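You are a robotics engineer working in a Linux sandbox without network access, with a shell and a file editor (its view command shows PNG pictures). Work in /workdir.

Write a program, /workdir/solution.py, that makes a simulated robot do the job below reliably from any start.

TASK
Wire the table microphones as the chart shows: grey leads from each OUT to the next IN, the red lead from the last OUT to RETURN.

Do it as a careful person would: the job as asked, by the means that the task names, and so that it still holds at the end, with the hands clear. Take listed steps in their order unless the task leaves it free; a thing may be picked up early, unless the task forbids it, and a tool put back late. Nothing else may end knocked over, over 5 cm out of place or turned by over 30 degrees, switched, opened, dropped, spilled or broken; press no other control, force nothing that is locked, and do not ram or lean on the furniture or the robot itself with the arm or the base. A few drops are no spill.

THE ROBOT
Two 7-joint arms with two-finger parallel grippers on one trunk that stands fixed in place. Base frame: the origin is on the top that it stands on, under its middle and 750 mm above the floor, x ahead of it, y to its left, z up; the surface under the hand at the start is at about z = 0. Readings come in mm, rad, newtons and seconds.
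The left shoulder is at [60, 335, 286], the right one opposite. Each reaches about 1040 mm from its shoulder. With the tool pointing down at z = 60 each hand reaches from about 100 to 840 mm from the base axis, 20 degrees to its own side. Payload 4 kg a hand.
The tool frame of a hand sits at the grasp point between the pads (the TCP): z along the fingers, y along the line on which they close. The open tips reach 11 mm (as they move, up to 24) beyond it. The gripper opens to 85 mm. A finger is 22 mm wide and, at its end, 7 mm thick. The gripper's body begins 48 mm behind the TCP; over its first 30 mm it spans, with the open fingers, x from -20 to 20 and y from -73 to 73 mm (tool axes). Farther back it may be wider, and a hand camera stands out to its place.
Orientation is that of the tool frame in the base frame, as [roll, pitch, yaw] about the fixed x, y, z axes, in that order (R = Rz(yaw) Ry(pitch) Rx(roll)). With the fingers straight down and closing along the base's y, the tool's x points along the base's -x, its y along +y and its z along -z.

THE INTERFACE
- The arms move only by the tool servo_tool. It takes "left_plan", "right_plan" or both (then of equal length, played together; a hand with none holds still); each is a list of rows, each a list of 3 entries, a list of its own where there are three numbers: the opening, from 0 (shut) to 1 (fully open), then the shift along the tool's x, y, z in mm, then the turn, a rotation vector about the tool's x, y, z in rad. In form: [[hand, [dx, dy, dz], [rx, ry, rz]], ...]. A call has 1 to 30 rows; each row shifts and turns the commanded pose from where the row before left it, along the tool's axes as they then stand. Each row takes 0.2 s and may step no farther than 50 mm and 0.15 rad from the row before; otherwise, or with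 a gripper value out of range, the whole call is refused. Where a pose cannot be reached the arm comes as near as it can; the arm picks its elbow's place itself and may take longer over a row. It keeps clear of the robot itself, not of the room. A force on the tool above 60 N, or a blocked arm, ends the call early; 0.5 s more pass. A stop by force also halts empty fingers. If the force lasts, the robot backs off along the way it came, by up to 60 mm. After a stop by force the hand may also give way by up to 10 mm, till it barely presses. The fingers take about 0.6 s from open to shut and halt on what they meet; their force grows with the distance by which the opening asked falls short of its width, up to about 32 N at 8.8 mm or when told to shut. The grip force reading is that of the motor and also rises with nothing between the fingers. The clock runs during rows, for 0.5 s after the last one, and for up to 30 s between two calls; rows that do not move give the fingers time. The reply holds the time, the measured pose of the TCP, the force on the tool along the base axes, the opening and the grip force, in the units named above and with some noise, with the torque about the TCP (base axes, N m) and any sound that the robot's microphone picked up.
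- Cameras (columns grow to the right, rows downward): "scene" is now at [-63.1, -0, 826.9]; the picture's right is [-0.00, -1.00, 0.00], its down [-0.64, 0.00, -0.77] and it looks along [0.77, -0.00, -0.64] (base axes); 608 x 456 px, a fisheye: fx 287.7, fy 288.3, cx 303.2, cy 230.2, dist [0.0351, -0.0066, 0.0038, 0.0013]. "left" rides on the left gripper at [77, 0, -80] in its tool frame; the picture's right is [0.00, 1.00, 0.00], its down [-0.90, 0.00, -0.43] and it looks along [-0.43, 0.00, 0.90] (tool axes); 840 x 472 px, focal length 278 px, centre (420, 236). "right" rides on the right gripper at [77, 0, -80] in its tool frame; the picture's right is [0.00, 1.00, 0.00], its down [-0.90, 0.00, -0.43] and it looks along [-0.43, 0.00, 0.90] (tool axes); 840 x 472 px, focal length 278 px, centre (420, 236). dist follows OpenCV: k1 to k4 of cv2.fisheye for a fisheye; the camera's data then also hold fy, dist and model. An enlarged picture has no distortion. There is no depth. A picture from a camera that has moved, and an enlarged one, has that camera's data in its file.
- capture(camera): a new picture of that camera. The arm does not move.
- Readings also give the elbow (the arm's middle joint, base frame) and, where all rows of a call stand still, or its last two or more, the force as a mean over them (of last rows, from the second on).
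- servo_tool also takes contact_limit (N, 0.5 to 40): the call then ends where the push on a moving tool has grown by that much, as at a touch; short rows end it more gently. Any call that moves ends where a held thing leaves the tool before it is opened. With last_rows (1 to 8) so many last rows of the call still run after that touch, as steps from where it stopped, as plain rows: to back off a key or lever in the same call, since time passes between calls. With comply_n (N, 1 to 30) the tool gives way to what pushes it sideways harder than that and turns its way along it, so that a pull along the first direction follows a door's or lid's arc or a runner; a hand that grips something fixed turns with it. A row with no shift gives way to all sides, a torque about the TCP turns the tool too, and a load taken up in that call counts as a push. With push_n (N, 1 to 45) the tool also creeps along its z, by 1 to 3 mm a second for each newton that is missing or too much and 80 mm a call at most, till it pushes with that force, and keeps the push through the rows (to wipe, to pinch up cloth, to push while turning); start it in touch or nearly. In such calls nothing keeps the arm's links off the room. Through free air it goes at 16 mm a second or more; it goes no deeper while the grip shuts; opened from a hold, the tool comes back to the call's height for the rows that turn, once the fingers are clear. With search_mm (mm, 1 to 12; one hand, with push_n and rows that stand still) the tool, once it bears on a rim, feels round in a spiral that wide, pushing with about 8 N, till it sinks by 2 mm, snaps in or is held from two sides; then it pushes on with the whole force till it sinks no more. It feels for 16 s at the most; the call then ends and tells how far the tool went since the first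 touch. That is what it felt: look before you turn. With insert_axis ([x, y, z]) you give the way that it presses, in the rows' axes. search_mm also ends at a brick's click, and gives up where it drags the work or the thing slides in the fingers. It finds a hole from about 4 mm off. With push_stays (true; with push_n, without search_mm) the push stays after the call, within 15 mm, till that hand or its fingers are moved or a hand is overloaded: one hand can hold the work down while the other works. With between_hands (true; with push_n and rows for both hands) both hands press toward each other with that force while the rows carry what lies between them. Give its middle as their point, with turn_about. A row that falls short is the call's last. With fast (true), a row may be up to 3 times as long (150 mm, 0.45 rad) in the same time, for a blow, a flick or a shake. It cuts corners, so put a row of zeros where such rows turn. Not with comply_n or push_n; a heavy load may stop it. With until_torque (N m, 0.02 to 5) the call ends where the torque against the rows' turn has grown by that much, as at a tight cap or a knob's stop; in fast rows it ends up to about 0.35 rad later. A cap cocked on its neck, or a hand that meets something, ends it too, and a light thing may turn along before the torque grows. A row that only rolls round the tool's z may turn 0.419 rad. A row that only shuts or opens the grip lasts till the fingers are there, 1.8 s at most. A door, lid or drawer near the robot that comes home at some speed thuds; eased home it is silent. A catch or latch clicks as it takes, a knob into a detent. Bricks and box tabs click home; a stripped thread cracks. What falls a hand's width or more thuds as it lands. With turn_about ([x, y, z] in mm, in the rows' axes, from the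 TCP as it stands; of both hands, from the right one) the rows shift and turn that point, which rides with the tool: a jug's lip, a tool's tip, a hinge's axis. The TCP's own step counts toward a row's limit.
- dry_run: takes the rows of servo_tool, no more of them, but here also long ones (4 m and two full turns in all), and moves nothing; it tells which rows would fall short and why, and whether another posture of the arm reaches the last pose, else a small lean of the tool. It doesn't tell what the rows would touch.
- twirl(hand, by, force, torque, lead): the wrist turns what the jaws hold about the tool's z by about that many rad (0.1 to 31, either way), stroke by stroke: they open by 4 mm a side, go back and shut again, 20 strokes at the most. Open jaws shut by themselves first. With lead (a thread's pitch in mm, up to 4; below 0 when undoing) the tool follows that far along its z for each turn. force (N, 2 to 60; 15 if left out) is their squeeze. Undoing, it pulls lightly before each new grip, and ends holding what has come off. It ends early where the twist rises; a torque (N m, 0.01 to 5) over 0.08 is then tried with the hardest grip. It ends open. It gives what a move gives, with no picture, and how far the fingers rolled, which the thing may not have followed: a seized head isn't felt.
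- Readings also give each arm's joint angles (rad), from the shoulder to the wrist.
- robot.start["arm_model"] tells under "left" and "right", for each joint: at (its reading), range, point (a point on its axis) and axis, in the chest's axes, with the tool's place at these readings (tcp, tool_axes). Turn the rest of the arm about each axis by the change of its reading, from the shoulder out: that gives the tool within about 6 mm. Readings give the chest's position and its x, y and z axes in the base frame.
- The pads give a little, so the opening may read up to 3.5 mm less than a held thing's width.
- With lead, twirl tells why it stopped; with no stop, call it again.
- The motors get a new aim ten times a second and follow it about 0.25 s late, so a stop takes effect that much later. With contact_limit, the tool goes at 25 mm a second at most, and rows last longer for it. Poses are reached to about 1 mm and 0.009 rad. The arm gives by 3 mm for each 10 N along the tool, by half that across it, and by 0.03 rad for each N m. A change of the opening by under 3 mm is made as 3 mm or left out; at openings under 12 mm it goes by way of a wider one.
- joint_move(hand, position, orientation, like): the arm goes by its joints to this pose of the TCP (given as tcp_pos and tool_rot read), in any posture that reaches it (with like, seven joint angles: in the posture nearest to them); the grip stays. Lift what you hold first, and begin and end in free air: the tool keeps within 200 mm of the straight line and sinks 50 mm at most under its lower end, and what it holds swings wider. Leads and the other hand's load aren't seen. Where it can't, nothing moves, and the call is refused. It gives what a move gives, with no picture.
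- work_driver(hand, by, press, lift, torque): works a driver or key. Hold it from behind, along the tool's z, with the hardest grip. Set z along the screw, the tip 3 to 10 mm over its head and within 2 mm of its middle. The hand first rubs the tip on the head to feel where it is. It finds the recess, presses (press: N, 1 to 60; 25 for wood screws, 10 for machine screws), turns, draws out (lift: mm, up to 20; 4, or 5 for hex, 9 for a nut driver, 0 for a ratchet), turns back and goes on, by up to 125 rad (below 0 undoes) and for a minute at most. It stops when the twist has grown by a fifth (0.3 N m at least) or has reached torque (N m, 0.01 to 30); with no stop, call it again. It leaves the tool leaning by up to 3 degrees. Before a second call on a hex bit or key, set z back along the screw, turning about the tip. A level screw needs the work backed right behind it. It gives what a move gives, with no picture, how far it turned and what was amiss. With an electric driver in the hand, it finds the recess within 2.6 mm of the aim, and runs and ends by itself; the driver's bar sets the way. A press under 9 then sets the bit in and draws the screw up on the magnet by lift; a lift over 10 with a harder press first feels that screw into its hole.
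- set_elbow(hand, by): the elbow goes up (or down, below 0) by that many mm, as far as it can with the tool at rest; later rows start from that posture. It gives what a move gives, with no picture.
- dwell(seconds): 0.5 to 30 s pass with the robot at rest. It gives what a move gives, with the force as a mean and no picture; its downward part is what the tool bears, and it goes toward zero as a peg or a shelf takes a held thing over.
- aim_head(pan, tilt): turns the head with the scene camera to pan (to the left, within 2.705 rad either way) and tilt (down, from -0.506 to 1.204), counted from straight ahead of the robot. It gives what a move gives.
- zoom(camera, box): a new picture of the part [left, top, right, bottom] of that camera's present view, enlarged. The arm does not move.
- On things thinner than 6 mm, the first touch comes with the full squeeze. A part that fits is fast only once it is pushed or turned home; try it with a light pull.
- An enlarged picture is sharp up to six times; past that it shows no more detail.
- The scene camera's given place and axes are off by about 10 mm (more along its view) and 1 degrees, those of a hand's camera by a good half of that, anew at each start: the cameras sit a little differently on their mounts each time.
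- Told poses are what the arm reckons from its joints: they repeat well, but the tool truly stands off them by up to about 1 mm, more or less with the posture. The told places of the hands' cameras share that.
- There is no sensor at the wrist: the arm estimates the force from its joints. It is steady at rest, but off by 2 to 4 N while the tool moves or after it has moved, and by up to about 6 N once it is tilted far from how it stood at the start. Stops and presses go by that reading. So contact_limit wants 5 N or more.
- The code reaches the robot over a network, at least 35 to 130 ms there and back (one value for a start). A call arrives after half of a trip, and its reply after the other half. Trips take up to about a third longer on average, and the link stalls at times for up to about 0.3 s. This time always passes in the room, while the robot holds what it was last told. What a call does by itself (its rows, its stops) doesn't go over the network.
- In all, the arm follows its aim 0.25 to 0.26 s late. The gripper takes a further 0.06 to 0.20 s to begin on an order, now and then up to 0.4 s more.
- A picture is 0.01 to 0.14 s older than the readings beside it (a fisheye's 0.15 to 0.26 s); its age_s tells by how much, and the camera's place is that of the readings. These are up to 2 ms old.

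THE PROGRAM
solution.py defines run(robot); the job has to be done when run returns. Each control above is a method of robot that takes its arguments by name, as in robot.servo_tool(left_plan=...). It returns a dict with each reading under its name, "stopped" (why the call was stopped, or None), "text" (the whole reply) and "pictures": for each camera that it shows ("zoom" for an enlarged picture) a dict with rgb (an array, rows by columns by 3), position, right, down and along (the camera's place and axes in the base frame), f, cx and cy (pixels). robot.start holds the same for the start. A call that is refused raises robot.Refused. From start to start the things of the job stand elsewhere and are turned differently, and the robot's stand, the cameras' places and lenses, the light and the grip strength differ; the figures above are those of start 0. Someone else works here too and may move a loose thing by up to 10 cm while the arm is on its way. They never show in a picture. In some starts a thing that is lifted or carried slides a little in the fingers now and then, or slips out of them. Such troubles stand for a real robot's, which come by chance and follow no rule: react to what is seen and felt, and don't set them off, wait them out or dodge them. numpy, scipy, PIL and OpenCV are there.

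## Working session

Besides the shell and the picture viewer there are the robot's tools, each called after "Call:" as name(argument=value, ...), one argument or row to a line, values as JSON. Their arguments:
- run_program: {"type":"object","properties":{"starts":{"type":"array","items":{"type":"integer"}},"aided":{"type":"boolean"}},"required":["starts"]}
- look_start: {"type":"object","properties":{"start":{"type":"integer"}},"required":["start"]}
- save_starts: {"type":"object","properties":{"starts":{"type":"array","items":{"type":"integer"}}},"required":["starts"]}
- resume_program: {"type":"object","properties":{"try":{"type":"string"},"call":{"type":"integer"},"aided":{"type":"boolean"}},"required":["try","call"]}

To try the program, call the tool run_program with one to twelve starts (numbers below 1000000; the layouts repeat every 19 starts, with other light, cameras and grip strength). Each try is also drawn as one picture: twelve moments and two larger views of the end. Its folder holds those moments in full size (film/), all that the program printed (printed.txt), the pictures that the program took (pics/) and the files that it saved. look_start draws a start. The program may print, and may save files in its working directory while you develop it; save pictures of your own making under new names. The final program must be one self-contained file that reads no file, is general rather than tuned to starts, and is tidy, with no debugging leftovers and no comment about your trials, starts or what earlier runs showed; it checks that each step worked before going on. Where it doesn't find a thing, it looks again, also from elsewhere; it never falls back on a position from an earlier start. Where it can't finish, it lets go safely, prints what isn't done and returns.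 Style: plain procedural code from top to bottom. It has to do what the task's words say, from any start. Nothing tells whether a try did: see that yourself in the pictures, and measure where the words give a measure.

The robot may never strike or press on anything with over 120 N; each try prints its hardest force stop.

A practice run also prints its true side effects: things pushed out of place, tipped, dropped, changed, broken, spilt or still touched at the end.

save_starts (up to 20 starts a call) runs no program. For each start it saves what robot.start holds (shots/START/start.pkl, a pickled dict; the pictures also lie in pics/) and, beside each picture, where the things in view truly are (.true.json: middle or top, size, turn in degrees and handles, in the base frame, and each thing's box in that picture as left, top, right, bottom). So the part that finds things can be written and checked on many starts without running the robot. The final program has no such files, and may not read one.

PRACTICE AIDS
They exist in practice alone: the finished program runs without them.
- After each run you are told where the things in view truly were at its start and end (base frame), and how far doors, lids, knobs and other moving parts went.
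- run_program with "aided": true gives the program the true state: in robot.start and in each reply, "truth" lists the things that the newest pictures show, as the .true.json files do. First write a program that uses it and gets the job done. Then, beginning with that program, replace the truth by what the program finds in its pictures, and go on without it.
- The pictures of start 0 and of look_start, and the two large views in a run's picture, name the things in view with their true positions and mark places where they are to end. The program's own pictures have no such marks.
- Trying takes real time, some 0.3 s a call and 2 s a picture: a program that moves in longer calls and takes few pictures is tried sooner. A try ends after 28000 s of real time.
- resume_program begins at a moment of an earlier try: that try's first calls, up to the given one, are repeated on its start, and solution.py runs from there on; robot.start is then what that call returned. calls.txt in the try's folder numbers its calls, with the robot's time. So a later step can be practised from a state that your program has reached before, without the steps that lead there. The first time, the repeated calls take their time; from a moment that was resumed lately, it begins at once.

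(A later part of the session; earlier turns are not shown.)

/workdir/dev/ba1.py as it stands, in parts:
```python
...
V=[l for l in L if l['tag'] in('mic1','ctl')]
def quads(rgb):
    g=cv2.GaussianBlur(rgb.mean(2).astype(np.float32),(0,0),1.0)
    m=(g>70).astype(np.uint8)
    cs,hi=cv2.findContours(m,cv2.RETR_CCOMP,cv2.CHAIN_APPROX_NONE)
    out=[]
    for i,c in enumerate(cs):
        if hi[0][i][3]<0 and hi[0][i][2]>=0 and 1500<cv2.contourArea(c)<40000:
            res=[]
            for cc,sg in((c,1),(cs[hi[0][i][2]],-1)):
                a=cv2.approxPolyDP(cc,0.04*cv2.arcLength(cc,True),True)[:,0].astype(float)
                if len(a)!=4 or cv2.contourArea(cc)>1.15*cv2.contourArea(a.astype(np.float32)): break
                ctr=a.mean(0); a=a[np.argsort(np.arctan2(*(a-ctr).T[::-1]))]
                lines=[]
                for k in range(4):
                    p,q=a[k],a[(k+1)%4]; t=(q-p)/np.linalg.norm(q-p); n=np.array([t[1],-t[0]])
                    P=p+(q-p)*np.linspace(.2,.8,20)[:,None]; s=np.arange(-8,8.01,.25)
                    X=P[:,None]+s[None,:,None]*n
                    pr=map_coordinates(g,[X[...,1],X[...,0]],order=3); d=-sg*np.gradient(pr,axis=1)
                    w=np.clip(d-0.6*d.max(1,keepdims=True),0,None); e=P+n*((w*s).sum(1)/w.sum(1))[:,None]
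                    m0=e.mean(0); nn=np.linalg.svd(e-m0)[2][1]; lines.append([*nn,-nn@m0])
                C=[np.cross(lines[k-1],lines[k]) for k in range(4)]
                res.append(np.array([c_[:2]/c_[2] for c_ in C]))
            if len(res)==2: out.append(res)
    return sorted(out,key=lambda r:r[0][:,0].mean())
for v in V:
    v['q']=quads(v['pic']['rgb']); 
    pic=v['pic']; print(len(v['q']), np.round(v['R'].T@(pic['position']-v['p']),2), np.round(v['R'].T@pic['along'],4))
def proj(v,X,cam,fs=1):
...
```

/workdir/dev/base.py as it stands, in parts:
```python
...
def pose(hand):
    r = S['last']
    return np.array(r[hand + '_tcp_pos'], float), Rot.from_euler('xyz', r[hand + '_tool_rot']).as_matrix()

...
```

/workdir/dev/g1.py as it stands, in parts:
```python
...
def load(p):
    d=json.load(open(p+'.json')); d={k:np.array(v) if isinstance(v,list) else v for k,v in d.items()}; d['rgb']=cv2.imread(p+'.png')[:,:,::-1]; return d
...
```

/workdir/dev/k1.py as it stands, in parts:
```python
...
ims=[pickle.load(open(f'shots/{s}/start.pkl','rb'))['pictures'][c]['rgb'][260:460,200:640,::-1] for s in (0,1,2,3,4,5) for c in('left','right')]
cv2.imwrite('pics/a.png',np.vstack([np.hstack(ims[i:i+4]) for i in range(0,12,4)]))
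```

```bash
cd /workdir; cat > dev/ba2.py <<'E'
import pickle,cv2,numpy as np,glob
from scipy.optimize import least_squares
from scipy.spatial.transform import Rotation as Rot
from scipy.ndimage import map_coordinates
src=open('dev/ba1.py').read()
exec(src[src.index('def quads'):src.index('for v in V:')].replace('m=(g>70).astype(np.uint8)','m=(g>thr).astype(np.uint8)').replace('quads(rgb)','quads(rgb,thr)'))
np.set_printoptions(precision=2,suppress=True,linewidth=200)
CP=np.array([77.,0,-80]); CR=np.array([[0,1,0],[-0.9026,0,-0.4305],[-0.4305,0,0.9026]])
def tool(v,mode):
    if mode=='tcp': return v['p'],v['R']
    pic=v['pic']; Rc=np.array([pic['right'],pic['down'],pic['along']]); R=Rc.T@CR
    return pic['position']-R@CP,R
def projT(pic,Xt,cam):
    c=(Xt-CP-cam[:3])@CR.T@Rot.from_rotvec(cam[3:6]/1000).as_matrix()
    return pic['f']*c[:,:2]/c[:,2:]+[pic['cx']-.5,pic['cy']-.5]
CAL={}
for s in (0,1,2,3,11,15):
    L=pickle.load(open(f'runs/009_start{s}/log.pkl','rb')); T,hb=L[-1]['box']
    V=[l for l in L if l['tag']=='mic1']
    for v in V:
        for thr in (70,100,130,50,160):
            v['q']=quads(v['pic']['rgb'],thr)
            if len(v['q'])==2: break
    V=[v for v in V if len(v['q'])==2]
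    def res(x,mode):
        out=[]; b=x[6:9]; zs=x[9]; w,h,wi,hi,di=23.15,19.15,13.03,9.05,-.3
        f=np.array([np.cos(b[2]),np.sin(b[2]),0]); r=np.array([f[1],-f[0],0]); o=np.array([b[0],b[1],zs]); up=np.array([0,0,1.])
        for v in V:
            p,R=tool(v,mode)
            for q,side in zip(v['q'],(1,-1)):
                for c,(a,bb,d) in zip(q,((w,h,0),(wi,hi,di))):
                    X=np.array([o+r*side*33+f*d+r*su*a/2+up*sv*bb/2 for su,sv in((1,-1),(-1,-1),(-1,1),(1,1))])
                    out.append((projT(v['pic'],(X-p)@R,x)-c).ravel())
        return np.concatenate(out)
    for mode in('cam','tcp'):
        r=least_squares(res,np.r_[np.zeros(6),T[0],T[1],hb,30],args=(mode,),loss='soft_l1')
        print(s,len(V),mode,r.x[:6],r.x[6:8]-T[:2],r.x[9].round(2),np.sqrt(np.mean(r.fun**2)).round(2))
        CAL[s,mode]=r.x[:6]
pickle.dump(CAL,open('dev/cal.pkl','wb'))
ims=[]
for s in (0,2,3):
  L=pickle.load(open(f'runs/009_start{s}/log.pkl','rb'))
  for l,tip in zip(L[:2],(10.5,23.3)):
    im=l['pic']['rgb'][:,:,::-1].copy(); w=l['w']
    for sg in(1,-1):
        P=np.array([[x,sg*y,z] for x in(-11,11) for y in(w/2,w/2+7) for z in(tip,tip-37.5)]); q=projT(l['pic'],P,CAL[s,'cam'])
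        for i in range(8):
            for j in range(i):
                if bin(i^j).count('1')==1: cv2.line(im,tuple((q[i]*16).astype(int)),tuple((q[j]*16).astype(int)),(0,255,0),1,cv2.LINE_AA,4)
    ims.append(im)
cv2.imwrite('pics/a.png',np.vstack([np.hstack(ims[i:i+2]) for i in range(0,6,2)]))
E
python3 dev/ba2.py
```

```text
0 7 cam [ 2.59 -4.33 -2.95 -2.16 -0.87 -0.24] [-0.04 -0.69] 31.97 0.53
0 7 tcp [ 2.21 -3.89 -2.76  0.9  -1.72 -3.31] [-0.76 -0.9 ] 30.49 0.51
1 7 cam [-6.41 -0.25 -6.19  2.26 -7.   -3.97] [-0.84 -0.25] 30.89 0.44
1 7 tcp [-5.26  0.01 -4.92  3.53 -9.   -2.11] [-0.15 -0.37] 29.43 0.67
2 6 cam [-2.26 -3.33 -3.34 -4.77 -5.14 -5.3 ] [-0.7   0.46] 31.08 0.33
2 6 tcp [-1.78 -2.02 -2.83 -5.64 -6.53 -4.22] [0.06 1.44] 30.05 0.36
3 7 cam [ -1.32   3.59 -15.49  -4.57 -10.53   9.69] [-1.17 -0.75] 29.22 0.79
3 7 tcp [ -0.03   2.69 -14.21  -5.77  -7.93   7.32] [-0.88 -0.06] 29.16 0.74
11 7 cam [  2.43  -4.14 -12.14   0.32  -2.66   1.76] [ 0.02 -0.83] 29.59 0.49
11 7 tcp [  2.33  -3.41 -12.82  -0.78  -3.1    2.39] [ 0.36 -1.13] 29.65 0.57
15 7 cam [-8.18  3.58  3.36  5.63 -6.12 -1.51] [ 0.74 -0.19] 30.78 0.72
15 7 tcp [-7.74  3.69  3.77  4.35 -8.13  1.35] [-0.67 -0.24] 29.61 0.45
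```

View /workdir/pics/a.png

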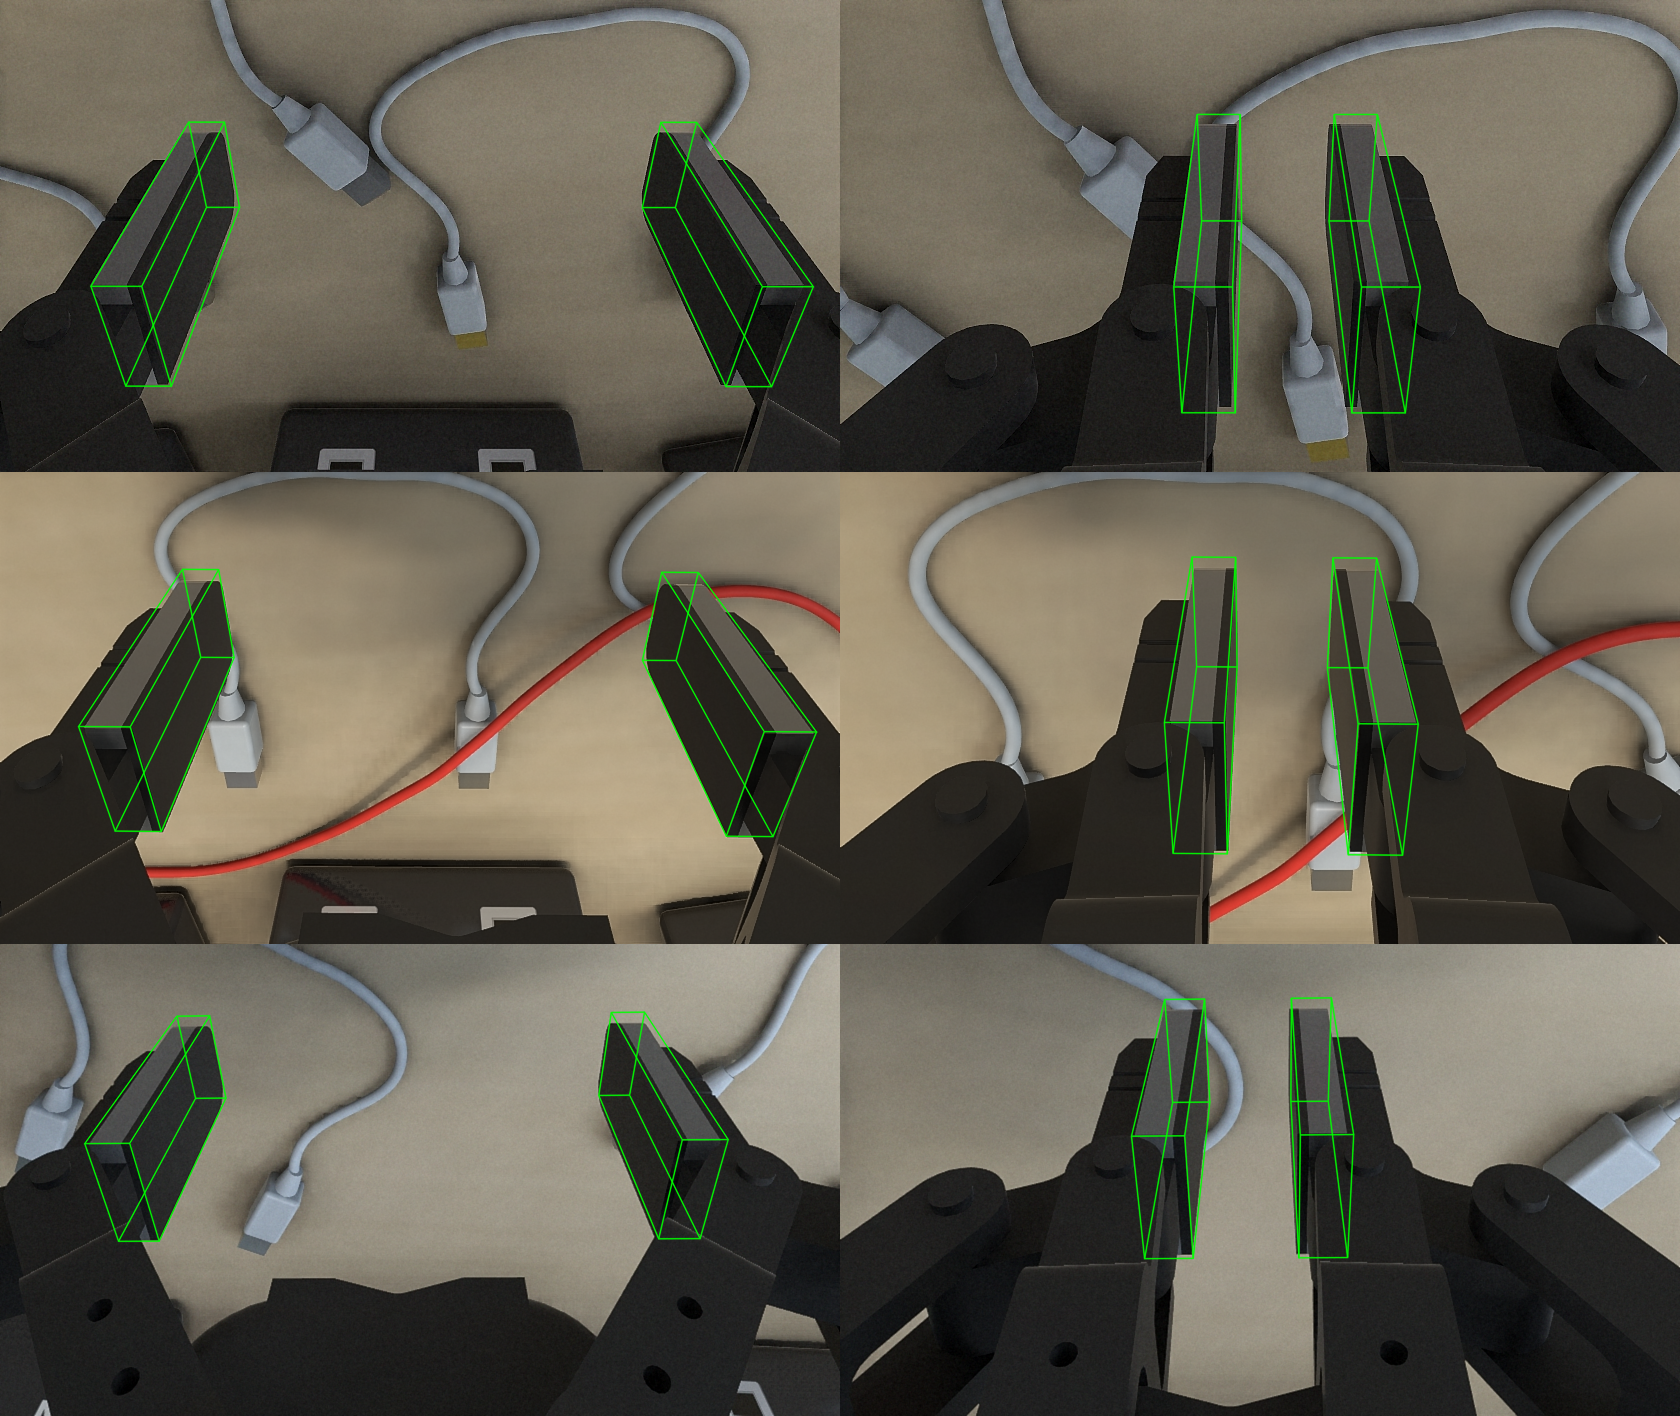

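```bash
cd /workdir; mkdir -p src; cat > src/10_head.py <<'E'
"""Wire CONTROL, MIC 1, MIC 2 and MIC 3 into one ring.

For each socket one hand picks up the plug and pushes it in till it snaps,
while the other hand holds the box down. Lengths are in mm, angles in rad.
"""
import itertools

import cv2
import numpy as np
from scipy.sparse import csr_matrix
from scipy.sparse.csgraph import dijkstra
from scipy.spatial.transform import Rotation

UP = np.array([0.0, 0.0, 1.0])
HANDS = ('left', 'right')

# A box's own axes start on the table under the middle of its front: inward, left, up.
BOXES = ('CONTROL', 'MIC 1', 'MIC 2', 'MIC 3')
BOX_WIDTH = {'CONTROL': 160.0, 'MIC 1': 130.0, 'MIC 2': 130.0, 'MIC 3': 130.0}
BOX_DEPTH = {'CONTROL': 130.0, 'MIC 1': 116.0, 'MIC 2': 116.0, 'MIC 3': 116.0}
SOCKET_SIDE = {'CONTROL': 40.0, 'MIC 1': 33.0, 'MIC 2': 33.0, 'MIC 3': 33.0}
BOX_TOP = 66.0
LABEL_DEPTH = 44.0
SOCKET_HEIGHT = 30.0
SOCKET_FRAME = (11.6, 9.6)
SOCKET_HOLE = (6.5, 4.5)
GOOSENECK = np.array([[77, -24, 66, 9], [77, -24, 145, 6], [86, -24, 168, 6],
                      [130, -24, 218, 10], [150, -24, 235, 18]], float)

# A plug's own axes start in the middle of its body: toward the tip, left, up.
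BODY = np.array([13.0, 7.5, 6.5])
TIP_END = 25.0
BOOT_END = -24.0

# The hand camera's nominal place and axes, and the finger tips, in the tool frame.
CAMERA_AT = np.array([77.0, 0.0, -80.0])
CAMERA_AXES = np.array([[0.0, 1.0, 0.0], [-0.9026, 0.0, -0.4305], [-0.4305, 0.0, 0.9026]])
OPEN_TIP = 10.5
SHUT_TIP = 23.3


# ---------------------------------------------------------------- geometry

def direction(angle):
    return np.array([np.cos(angle), np.sin(angle), 0.0])


def bearing(vector):
    return np.arctan2(vector[1], vector[0])


def wrap(angle):
    return (angle + np.pi) % (2 * np.pi) - np.pi


def turned(rotation_vector):
    return Rotation.from_rotvec(rotation_vector).as_matrix()


def to_world(pose, points):
    """Points given in the own axes of a thing that stands at pose (x, y, heading)."""
    return np.asarray(points, float) @ turned(UP * pose[2]).T + [pose[0], pose[1], 0.0]


def to_own(pose, points):
    return (np.asarray(points, float) - [pose[0], pose[1], 0.0]) @ turned(UP * pose[2])


def corners(xs, ys, zs):
    return np.array(list(itertools.product(xs, ys, zs)), float)


def tool_axes(heading, lean=0.0):
    """Fingers down and tipped toward the heading by lean, with the camera behind them."""
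    return turned(UP * heading) @ turned([0.0, -lean, 0.0]) @ np.diag([-1.0, 1.0, -1.0])


def project(view, points):
    seen = (np.asarray(points, float) - view['at']) @ view['axes'].T
    return view['f'] * seen[..., :2] / np.maximum(seen[..., 2:], 1.0) + view['centre']


def on_level(view, pixels, height):
    """Where the rays through these pixels meet a level plane."""
    flat = (np.asarray(pixels, float) - view['centre']) / view['f']
    rays = np.concatenate([flat, np.ones_like(flat[..., :1])], -1) @ view['axes']
    return view['at'] + rays * (height - view['at'][2]) / np.minimum(rays[..., 2:], -1e-3)


def sample(image, pixels, outside=0.0):
    pixels = np.asarray(pixels, np.float32)
    flat = pixels.reshape(-1, 2)
    padded = np.concatenate([flat, np.zeros((-len(flat) % 512, 2), np.float32)])
    values = cv2.remap(image, padded.reshape(-1, 512, 2), None, cv2.INTER_LINEAR,
                       borderMode=cv2.BORDER_CONSTANT, borderValue=(outside,) * 3)
    return values.reshape((-1,) + image.shape[2:])[:len(flat)].reshape(pixels.shape[:-1] + image.shape[2:])


def blur(image, sigma):
    return cv2.GaussianBlur(image.astype(np.float32), (0, 0), sigma)


def ramp(value, low, high):
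    return np.clip((value - low) / (high - low), 0.0, 1.0)


# ---------------------------------------------------------------- fitting outlines to pictures

def edge(start, end, brighter, count):
    """Points on a straight edge, each with the edge's run and the way to its brighter side."""
    points = np.linspace(start, end, count)
    run = (points[-1] - points[0]) / np.linalg.norm(points[-1] - points[0])
    return np.stack([points, points + 0.1 * run, points + 0.1 * np.asarray(brighter, float)], 1)


def edge_normals(pixels):
    run, side = pixels[..., 1, :] - pixels[..., 0, :], pixels[..., 2, :] - pixels[..., 0, :]
    normals = np.stack([-run[..., 1], run[..., 0]], -1)
    normals /= np.linalg.norm(normals, axis=-1, keepdims=True) + 1e-12
    return normals * np.sign((normals * side).sum(-1, keepdims=True))


def edge_contrast(image, pixels, gap):
    """How much brighter the picture is on the brighter side of each edge point."""
    step = edge_normals(pixels) * gap
    return np.nan_to_num(sample(image, pixels[..., 0, :] + step, np.nan)
                         - sample(image, pixels[..., 0, :] - step, np.nan))


def fit_edges(image, edges, locate, guess, spread, reaches, least):
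    """Adjust the values that locate(values, points) takes till the edges lie on the picture's.

    Returns the values and, for each edge point, whether the picture bears it out.
    """
    guess, spread = np.asarray(guess, float), np.asarray(spread, float)
    values = guess.copy()
    for reach in reaches:
        pixels = locate(values, edges)
        at, normals = pixels[:, 0], edge_normals(pixels)
        steps = np.arange(-reach - 1.5, reach + 1.6, 0.5)
        profile = sample(image, at[:, None] + steps[:, None] * normals[:, None], np.nan)
        rise = np.nan_to_num(profile[:, 6:] - profile[:, :-6])
        steps = steps[3:-3]
        peak = np.argmax(rise * (1 - 0.5 * (steps / reach) ** 2), 1)
        strength = rise[np.arange(len(rise)), peak]
        near = np.clip(rise - 0.6 * strength[:, None], 0, None) * (np.abs(steps - steps[peak, None]) <= 3)
        offset = (near * steps).sum(1) / (near.sum(1) + 1e-9)
        slopes = np.stack([((locate(values + 1e-3 * row, edges[:, 0]) - at) * normals).sum(1) * 1e3
                           for row in np.diag(spread)], 1)
        change = np.zeros(len(values))
        for scale in np.geomspace(reach, max(0.7, reach / 8), 6):
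            weight = (strength > least) / (1 + ((offset - slopes @ change) / scale) ** 2) ** 2 / 4
            change = np.linalg.solve(slopes.T * weight @ slopes + np.eye(len(values)),
                                     slopes.T * weight @ offset - (values - guess) / spread)
        values = values + change * spread
    return values, (strength > least) & (np.abs(offset - slopes @ change) < 1.8)


def finger_edges(width):
    edges = []
    for side in (1, -1):
        inner, outer = side * width / 2, side * (width / 2 + 6.0)
        edges += [edge([-11, inner, OPEN_TIP - 35], [-11, inner, OPEN_TIP - 6], [0, -side, 0], 24),
                  edge([-6, inner, OPEN_TIP], [6, inner, OPEN_TIP], [0, -side, 0], 12),
                  edge([9.0, inner + side * 1.5, OPEN_TIP - 0.8], [9.0, outer - side, OPEN_TIP - 0.8], [1, 0, 1], 12),
                  edge([11, outer, OPEN_TIP - 10], [11, outer, OPEN_TIP - 5], [0, side, 0], 6)]
    return np.concatenate(edges)


def fit_camera_mount(picture, width):
    """The camera's true place and axes in the tool frame, from where it sees the open fingers."""
    pivot = np.array([0.0, 0.0, OPEN_TIP])

    def mount(values):
        turn = turned(values[3:])
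        return pivot + turn @ (CAMERA_AT + values[:3] - pivot), CAMERA_AXES @ turn.T

    def locate(values, points):
        at, axes = mount(values)
        return project({'at': at, 'axes': axes, 'f': picture['f'],
                        'centre': np.array([picture['cx'], picture['cy']]) - 0.5}, points)

    grey = blur(picture['rgb'].mean(2), 1.0)
    light = np.clip(grey / np.percentile(grey, 70), 0.0, 0.8)
    edges = finger_edges(width)
    shifts = corners(*[np.arange(-20, 21, 1.5)] * 3)
    pixels = np.stack([locate(np.zeros(6), edges[::3] - shift) for shift in shifts])
    best = shifts[np.argmax(np.minimum(edge_contrast(light, pixels, 6.0), 0.35).sum(1))]
    values, good = fit_edges(light, edges, locate, np.r_[best, 0, 0, 0], [8, 8, 8, 0.006, 0.006, 0.006],
                             (10, 6, 3, 3), 0.08)
    return mount(values) if min(part.mean() for part in np.split(good, 2)) > 0.55 else None
E
cat > dev/t_fing.py <<'E'
import pickle,time
exec(open('src/10_head.py').read())
np.set_printoptions(precision=2,suppress=True,linewidth=200)
CAL=pickle.load(open('dev/cal.pkl','rb'))
_fe=fit_edges
def fit_edges(image,edges,locate,*a):
    v,g=_fe(image,edges,locate,*a)
    px=locate(v,edges); n=edge_normals(px); st=np.arange(-5,5.1,.25)
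    pr=sample(image,px[:,0][:,None]+st[:,None]*n[:,None]); o=st[2:-2][np.argmax(pr[:,4:]-pr[:,:-4],1)]
    print('   good',g.mean().round(2),'res',np.array([np.median(x) for x in np.split(o,np.cumsum([12,12,12,12,6]*2)[:-1])]))
    return v,g
for s in (0,1,2,3,11,15):
    l=pickle.load(open(f'runs/009_start{s}/log.pkl','rb'))[0]
    t=time.time(); m=fit_camera_mount(l['pic'],l['w']); 
    if m is None: print(s,None); continue
    at,ax=m
    c=CAL[s,'tcp']; A=(CAMERA_AXES.T@turned(c[3:]/1000)).T
    P=np.array([0,0,20.]); d=ax.T@(A@(P-CAMERA_AT-c[:3]))+at-P
    print(s,'at',at-CAMERA_AT,'vs BA at tip',d,'rot',1000*Rotation.from_matrix(ax.T@A).as_rotvec(),'BA rot',1000*Rotation.from_matrix(CAMERA_AXES.T@A).as_rotvec(),round(time.time()-t,1))
E
python3 dev/t_fing.py
```

```text
   good 0.91 res [ 0.    0.25  0.12 -0.5   1.38  0.   -0.25  0.38 -0.75  1.75]
0 at [ 2.4  -3.74 -3.19] vs BA at tip [ 0.17  0.24 -0.45] rot [-2.58 -0.13  2.09] BA rot [-2.98 -0.9   2.25] 0.8
   good 0.97 res [ 0.25 -0.12  0.25 -0.75  0.12 -0.12  0.12  0.5  -1.38  1.25]
1 at [-5.51 -0.53 -5.45] vs BA at tip [-0.53  0.22 -0.73] rot [-3.95 -2.69 -4.75] BA rot [-9.03 -3.53 -1.97] 0.7
   good 0.91 res [ 0.25 -0.25  0.25 -1.25 -0.38 -0.25  0.38  0.5   0.25  1.62]
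2 at [-2.53 -3.57 -3.49] vs BA at tip [-0.1  -1.26 -0.19] rot [-1.94  6.25 -1.25] BA rot [-7.71  5.64  0.99] 0.7
   good 1.0 res [ 0.38  0.25  0.25  0.5   0.5   0.25  0.25  0.38 -0.5   1.12]
3 at [ -1.26   2.44 -15.98] vs BA at tip [-0.66  0.77 -1.37] rot [-5.35  5.15 -5.28] BA rot [ -4.01   5.77 -10.02] 0.8
   good 0.99 res [ 0.25 -0.25  0.5   0.    0.75  0.    0.12  0.5  -1.    0.38]
11 at [  1.56  -2.93 -13.38] vs BA at tip [-0.64  0.67 -0.47] rot [-0.07  1.05 -2.3 ] BA rot [-1.77  0.78 -3.49] 0.7
   good 0.93 res [ 0.    0.12  0.25 -0.25  1.25  0.    0.25  0.5  -1.25  0.12]
15 at [-7.95  2.89  3.33] vs BA at tip [-0.53 -0.07 -0.64] rot [-2.88 -3.08 -6.45] BA rot [-6.76 -4.35 -4.71] 0.7
```

```bash
cd /workdir && ls -la . src dev runs | head -120 && cat src/10_head.py
```

```text
.:
total 44
drwxr-xr-x  8 agent agent 4096 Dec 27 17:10 .
drwxr-xr-x 22 root  root  4096 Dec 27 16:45 ..
drwxr-xr-x  2 agent agent 4096 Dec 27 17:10 dev
-rw-r--r--  1 agent agent  877 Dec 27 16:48 dump.py
drwxr-xr-x  2 agent agent 4096 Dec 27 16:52 pics
drwxr-xr-x 15 agent agent 4096 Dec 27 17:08 runs
drwxr-xr-x 21 agent agent 4096 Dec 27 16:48 shots
-rw-r--r--  1 agent agent 4961 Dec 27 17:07 solution.py
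drwxr-xr-x  2 agent agent 4096 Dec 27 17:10 src
drwxr-xr-x  3 agent agent 4096 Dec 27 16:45 start0

dev:
total 80
drwxr-xr-x 2 agent agent 4096 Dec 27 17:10 .
drwxr-xr-x 8 agent agent 4096 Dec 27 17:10 ..
-rw-r--r-- 1 agent agent 3084 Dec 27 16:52 ba1.py
-rw-r--r-- 1 agent agent 2690 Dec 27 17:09 ba2.py
-rw-r--r-- 1 agent agent 2799 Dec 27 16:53 base.py
-rw-r--r-- 1 agent agent 1278 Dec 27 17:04 c1.py
-rw-r--r-- 1 agent agent 1138 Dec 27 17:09 cal.pkl
-rw-r--r-- 1 agent agent 1485 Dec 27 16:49 e1.py
-rw-r--r-- 1 agent agent 2212 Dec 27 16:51 e2.py
-rw-r--r-- 1 agent agent 2450 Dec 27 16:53 e3.py
-rw-r--r-- 1 agent agent 2192 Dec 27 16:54 e4.py
-rw-r--r-- 1 agent agent 3419 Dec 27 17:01 e5.py
-rw-r--r-- 1 agent agent  868 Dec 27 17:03 e6.py
-rw-r--r-- 1 agent agent 2162 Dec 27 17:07 e7.py
-rw-r--r-- 1 agent agent 1752 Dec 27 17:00 g1.py
-rw-r--r-- 1 agent agent  489 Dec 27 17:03 g2.py
-rw-r--r-- 1 agent agent  948 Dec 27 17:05 k1.py
-rw-r--r-- 1 agent agent 1662 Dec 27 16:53 pl1.py
-rw-r--r-- 1 agent agent  616 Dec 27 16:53 sheet.py
-rw-r--r-- 1 agent agent 1065 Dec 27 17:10 t_fing.py

runs:
total 60
drwxr-xr-x 15 agent agent 4096 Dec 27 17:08 .
drwxr-xr-x  8 agent agent 4096 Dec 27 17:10 ..
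drwxr-xr-x  3 agent agent 4096 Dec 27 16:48 002_start2
drwxr-xr-x  4 agent agent 4096 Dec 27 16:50 003_start0
drwxr-xr-x  4 agent agent 4096 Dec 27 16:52 004_start0
drwxr-xr-x  4 agent agent 4096 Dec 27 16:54 005_start0
drwxr-xr-x  4 agent agent 4096 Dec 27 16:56 006_start0
drwxr-xr-x  4 agent agent 4096 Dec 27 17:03 007_start0
drwxr-xr-x  4 agent agent 4096 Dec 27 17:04 008_start0
drwxr-xr-x  4 agent agent 4096 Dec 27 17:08 009_start0
drwxr-xr-x  4 agent agent 4096 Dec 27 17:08 009_start1
drwxr-xr-x  4 agent agent 4096 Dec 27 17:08 009_start11
drwxr-xr-x  4 agent agent 4096 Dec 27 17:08 009_start15
drwxr-xr-x  4 agent agent 4096 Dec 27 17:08 009_start2
drwxr-xr-x  4 agent agent 4096 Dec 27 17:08 009_start3

src:
total 16
drwxr-xr-x 2 agent agent 4096 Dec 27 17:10 .
drwxr-xr-x 8 agent agent 4096 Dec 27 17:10 ..
-rw-r--r-- 1 agent agent 8146 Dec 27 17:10 10_head.py
"""Wire CONTROL, MIC 1, MIC 2 and MIC 3 into one ring.

For each socket one hand picks up the plug and pushes it in till it snaps,
while the other hand holds the box down. Lengths are in mm, angles in rad.
"""
import itertools

import cv2
import numpy as np
from scipy.sparse import csr_matrix
from scipy.sparse.csgraph import dijkstra
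from scipy.spatial.transform import Rotation

UP = np.array([0.0, 0.0, 1.0])
HANDS = ('left', 'right')

# A box's own axes start on the table under the middle of its front: inward, left, up.
BOXES = ('CONTROL', 'MIC 1', 'MIC 2', 'MIC 3')
BOX_WIDTH = {'CONTROL': 160.0, 'MIC 1': 130.0, 'MIC 2': 130.0, 'MIC 3': 130.0}
BOX_DEPTH = {'CONTROL': 130.0, 'MIC 1': 116.0, 'MIC 2': 116.0, 'MIC 3': 116.0}
SOCKET_SIDE = {'CONTROL': 40.0, 'MIC 1': 33.0, 'MIC 2': 33.0, 'MIC 3': 33.0}
BOX_TOP = 66.0
LABEL_DEPTH = 44.0
SOCKET_HEIGHT = 30.0
SOCKET_FRAME = (11.6, 9.6)
SOCKET_HOLE = (6.5, 4.5)
GOOSENECK = np.array([[77, -24, 66, 9], [77, -24, 145, 6], [86, -24, 168, 6],
                      [130, -24, 218, 10], [150, -24, 235, 18]], float)

# A plug's own axes start in the middle of its body: toward the tip, left, up.
BODY = np.array([13.0, 7.5, 6.5])
TIP_END = 25.0
BOOT_END = -24.0

# The hand camera's nominal place and axes, and the finger tips, in the tool frame.
CAMERA_AT = np.array([77.0, 0.0, -80.0])
CAMERA_AXES = np.array([[0.0, 1.0, 0.0], [-0.9026, 0.0, -0.4305], [-0.4305, 0.0, 0.9026]])
OPEN_TIP = 10.5
SHUT_TIP = 23.3


# ---------------------------------------------------------------- geometry

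def direction(angle):
    return np.array([np.cos(angle), np.sin(angle), 0.0])


def bearing(vector):
    return np.arctan2(vector[1], vector[0])


def wrap(angle):
    return (angle + np.pi) % (2 * np.pi) - np.pi


def turned(rotation_vector):
    return Rotation.from_rotvec(rotation_vector).as_matrix()


def to_world(pose, points):
    """Points given in the own axes of a thing that stands at pose (x, y, heading)."""
    return np.asarray(points, float) @ turned(UP * pose[2]).T + [pose[0], pose[1], 0.0]


def to_own(pose, points):
    return (np.asarray(points, float) - [pose[0], pose[1], 0.0]) @ turned(UP * pose[2])


def corners(xs, ys, zs):
    return np.array(list(itertools.product(xs, ys, zs)), float)


def tool_axes(heading, lean=0.0):
    """Fingers down and tipped toward the heading by lean, with the camera behind them."""
    return turned(UP * heading) @ turned([0.0, -lean, 0.0]) @ np.diag([-1.0, 1.0, -1.0])


def project(view, points):
    seen = (np.asarray(points, float) - view['at']) @ view['axes'].T
    return view['f'] * seen[..., :2] / np.maximum(seen[..., 2:], 1.0) + view['centre']


def on_level(view, pixels, height):
    """Where the rays through these pixels meet a level plane."""
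    flat = (np.asarray(pixels, float) - view['centre']) / view['f']
    rays = np.concatenate([flat, np.ones_like(flat[..., :1])], -1) @ view['axes']
    return view['at'] + rays * (height - view['at'][2]) / np.minimum(rays[..., 2:], -1e-3)


def sample(image, pixels, outside=0.0):
    pixels = np.asarray(pixels, np.float32)
    flat = pixels.reshape(-1, 2)
    padded = np.concatenate([flat, np.zeros((-len(flat) % 512, 2), np.float32)])
    values = cv2.remap(image, padded.reshape(-1, 512, 2), None, cv2.INTER_LINEAR,
                       borderMode=cv2.BORDER_CONSTANT, borderValue=(outside,) * 3)
    return values.reshape((-1,) + image.shape[2:])[:len(flat)].reshape(pixels.shape[:-1] + image.shape[2:])


def blur(image, sigma):
    return cv2.GaussianBlur(image.astype(np.float32), (0, 0), sigma)


def ramp(value, low, high):
    return np.clip((value - low) / (high - low), 0.0, 1.0)


# ---------------------------------------------------------------- fitting outlines to pictures

def edge(start, end, brighter, count):
    """Points on a straight edge, each with the edge's run and the way to its brighter side."""
    points = np.linspace(start, end, count)
    run = (points[-1] - points[0]) / np.linalg.norm(points[-1] - points[0])
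    return np.stack([points, points + 0.1 * run, points + 0.1 * np.asarray(brighter, float)], 1)


def edge_normals(pixels):
    run, side = pixels[..., 1, :] - pixels[..., 0, :], pixels[..., 2, :] - pixels[..., 0, :]
    normals = np.stack([-run[..., 1], run[..., 0]], -1)
    normals /= np.linalg.norm(normals, axis=-1, keepdims=True) + 1e-12
    return normals * np.sign((normals * side).sum(-1, keepdims=True))


def edge_contrast(image, pixels, gap):
    """How much brighter the picture is on the brighter side of each edge point."""
    step = edge_normals(pixels) * gap
    return np.nan_to_num(sample(image, pixels[..., 0, :] + step, np.nan)
                         - sample(image, pixels[..., 0, :] - step, np.nan))


def fit_edges(image, edges, locate, guess, spread, reaches, least):
    """Adjust the values that locate(values, points) takes till the edges lie on the picture's.

    Returns the values and, for each edge point, whether the picture bears it out.
    """
    guess, spread = np.asarray(guess, float), np.asarray(spread, float)
    values = guess.copy()
    for reach in reaches:
        pixels = locate(values, edges)
        at, normals = pixels[:, 0], edge_normals(pixels)
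        steps = np.arange(-reach - 1.5, reach + 1.6, 0.5)
        profile = sample(image, at[:, None] + steps[:, None] * normals[:, None], np.nan)
        rise = np.nan_to_num(profile[:, 6:] - profile[:, :-6])
        steps = steps[3:-3]
        peak = np.argmax(rise * (1 - 0.5 * (steps / reach) ** 2), 1)
        strength = rise[np.arange(len(rise)), peak]
        near = np.clip(rise - 0.6 * strength[:, None], 0, None) * (np.abs(steps - steps[peak, None]) <= 3)
        offset = (near * steps).sum(1) / (near.sum(1) + 1e-9)
        slopes = np.stack([((locate(values + 1e-3 * row, edges[:, 0]) - at) * normals).sum(1) * 1e3
                           for row in np.diag(spread)], 1)
        change = np.zeros(len(values))
        for scale in np.geomspace(reach, max(0.7, reach / 8), 6):
            weight = (strength > least) / (1 + ((offset - slopes @ change) / scale) ** 2) ** 2 / 4
            change = np.linalg.solve(slopes.T * weight @ slopes + np.eye(len(values)),
                                     slopes.T * weight @ offset - (values - guess) / spread)
        values = values + change * spread
    return values, (strength > least) & (np.abs(offset - slopes @ change) < 1.8)


def finger_edges(width):
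    edges = []
    for side in (1, -1):
        inner, outer = side * width / 2, side * (width / 2 + 6.0)
        edges += [edge([-11, inner, OPEN_TIP - 35], [-11, inner, OPEN_TIP - 6], [0, -side, 0], 24),
                  edge([-6, inner, OPEN_TIP], [6, inner, OPEN_TIP], [0, -side, 0], 12),
                  edge([9.0, inner + side * 1.5, OPEN_TIP - 0.8], [9.0, outer - side, OPEN_TIP - 0.8], [1, 0, 1], 12),
                  edge([11, outer, OPEN_TIP - 10], [11, outer, OPEN_TIP - 5], [0, side, 0], 6)]
    return np.concatenate(edges)


def fit_camera_mount(picture, width):
    """The camera's true place and axes in the tool frame, from where it sees the open fingers."""
    pivot = np.array([0.0, 0.0, OPEN_TIP])

    def mount(values):
        turn = turned(values[3:])
        return pivot + turn @ (CAMERA_AT + values[:3] - pivot), CAMERA_AXES @ turn.T

    def locate(values, points):
        at, axes = mount(values)
        return project({'at': at, 'axes': axes, 'f': picture['f'],
                        'centre': np.array([picture['cx'], picture['cy']]) - 0.5}, points)

    grey = blur(picture['rgb'].mean(2), 1.0)
    light = np.clip(grey / np.percentile(grey, 70), 0.0, 0.8)
    edges = finger_edges(width)
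    shifts = corners(*[np.arange(-20, 21, 1.5)] * 3)
    pixels = np.stack([locate(np.zeros(6), edges[::3] - shift) for shift in shifts])
    best = shifts[np.argmax(np.minimum(edge_contrast(light, pixels, 6.0), 0.35).sum(1))]
    values, good = fit_edges(light, edges, locate, np.r_[best, 0, 0, 0], [8, 8, 8, 0.006, 0.006, 0.006],
                             (10, 6, 3, 3), 0.08)
    return mount(values) if min(part.mean() for part in np.split(good, 2)) > 0.55 else None
```

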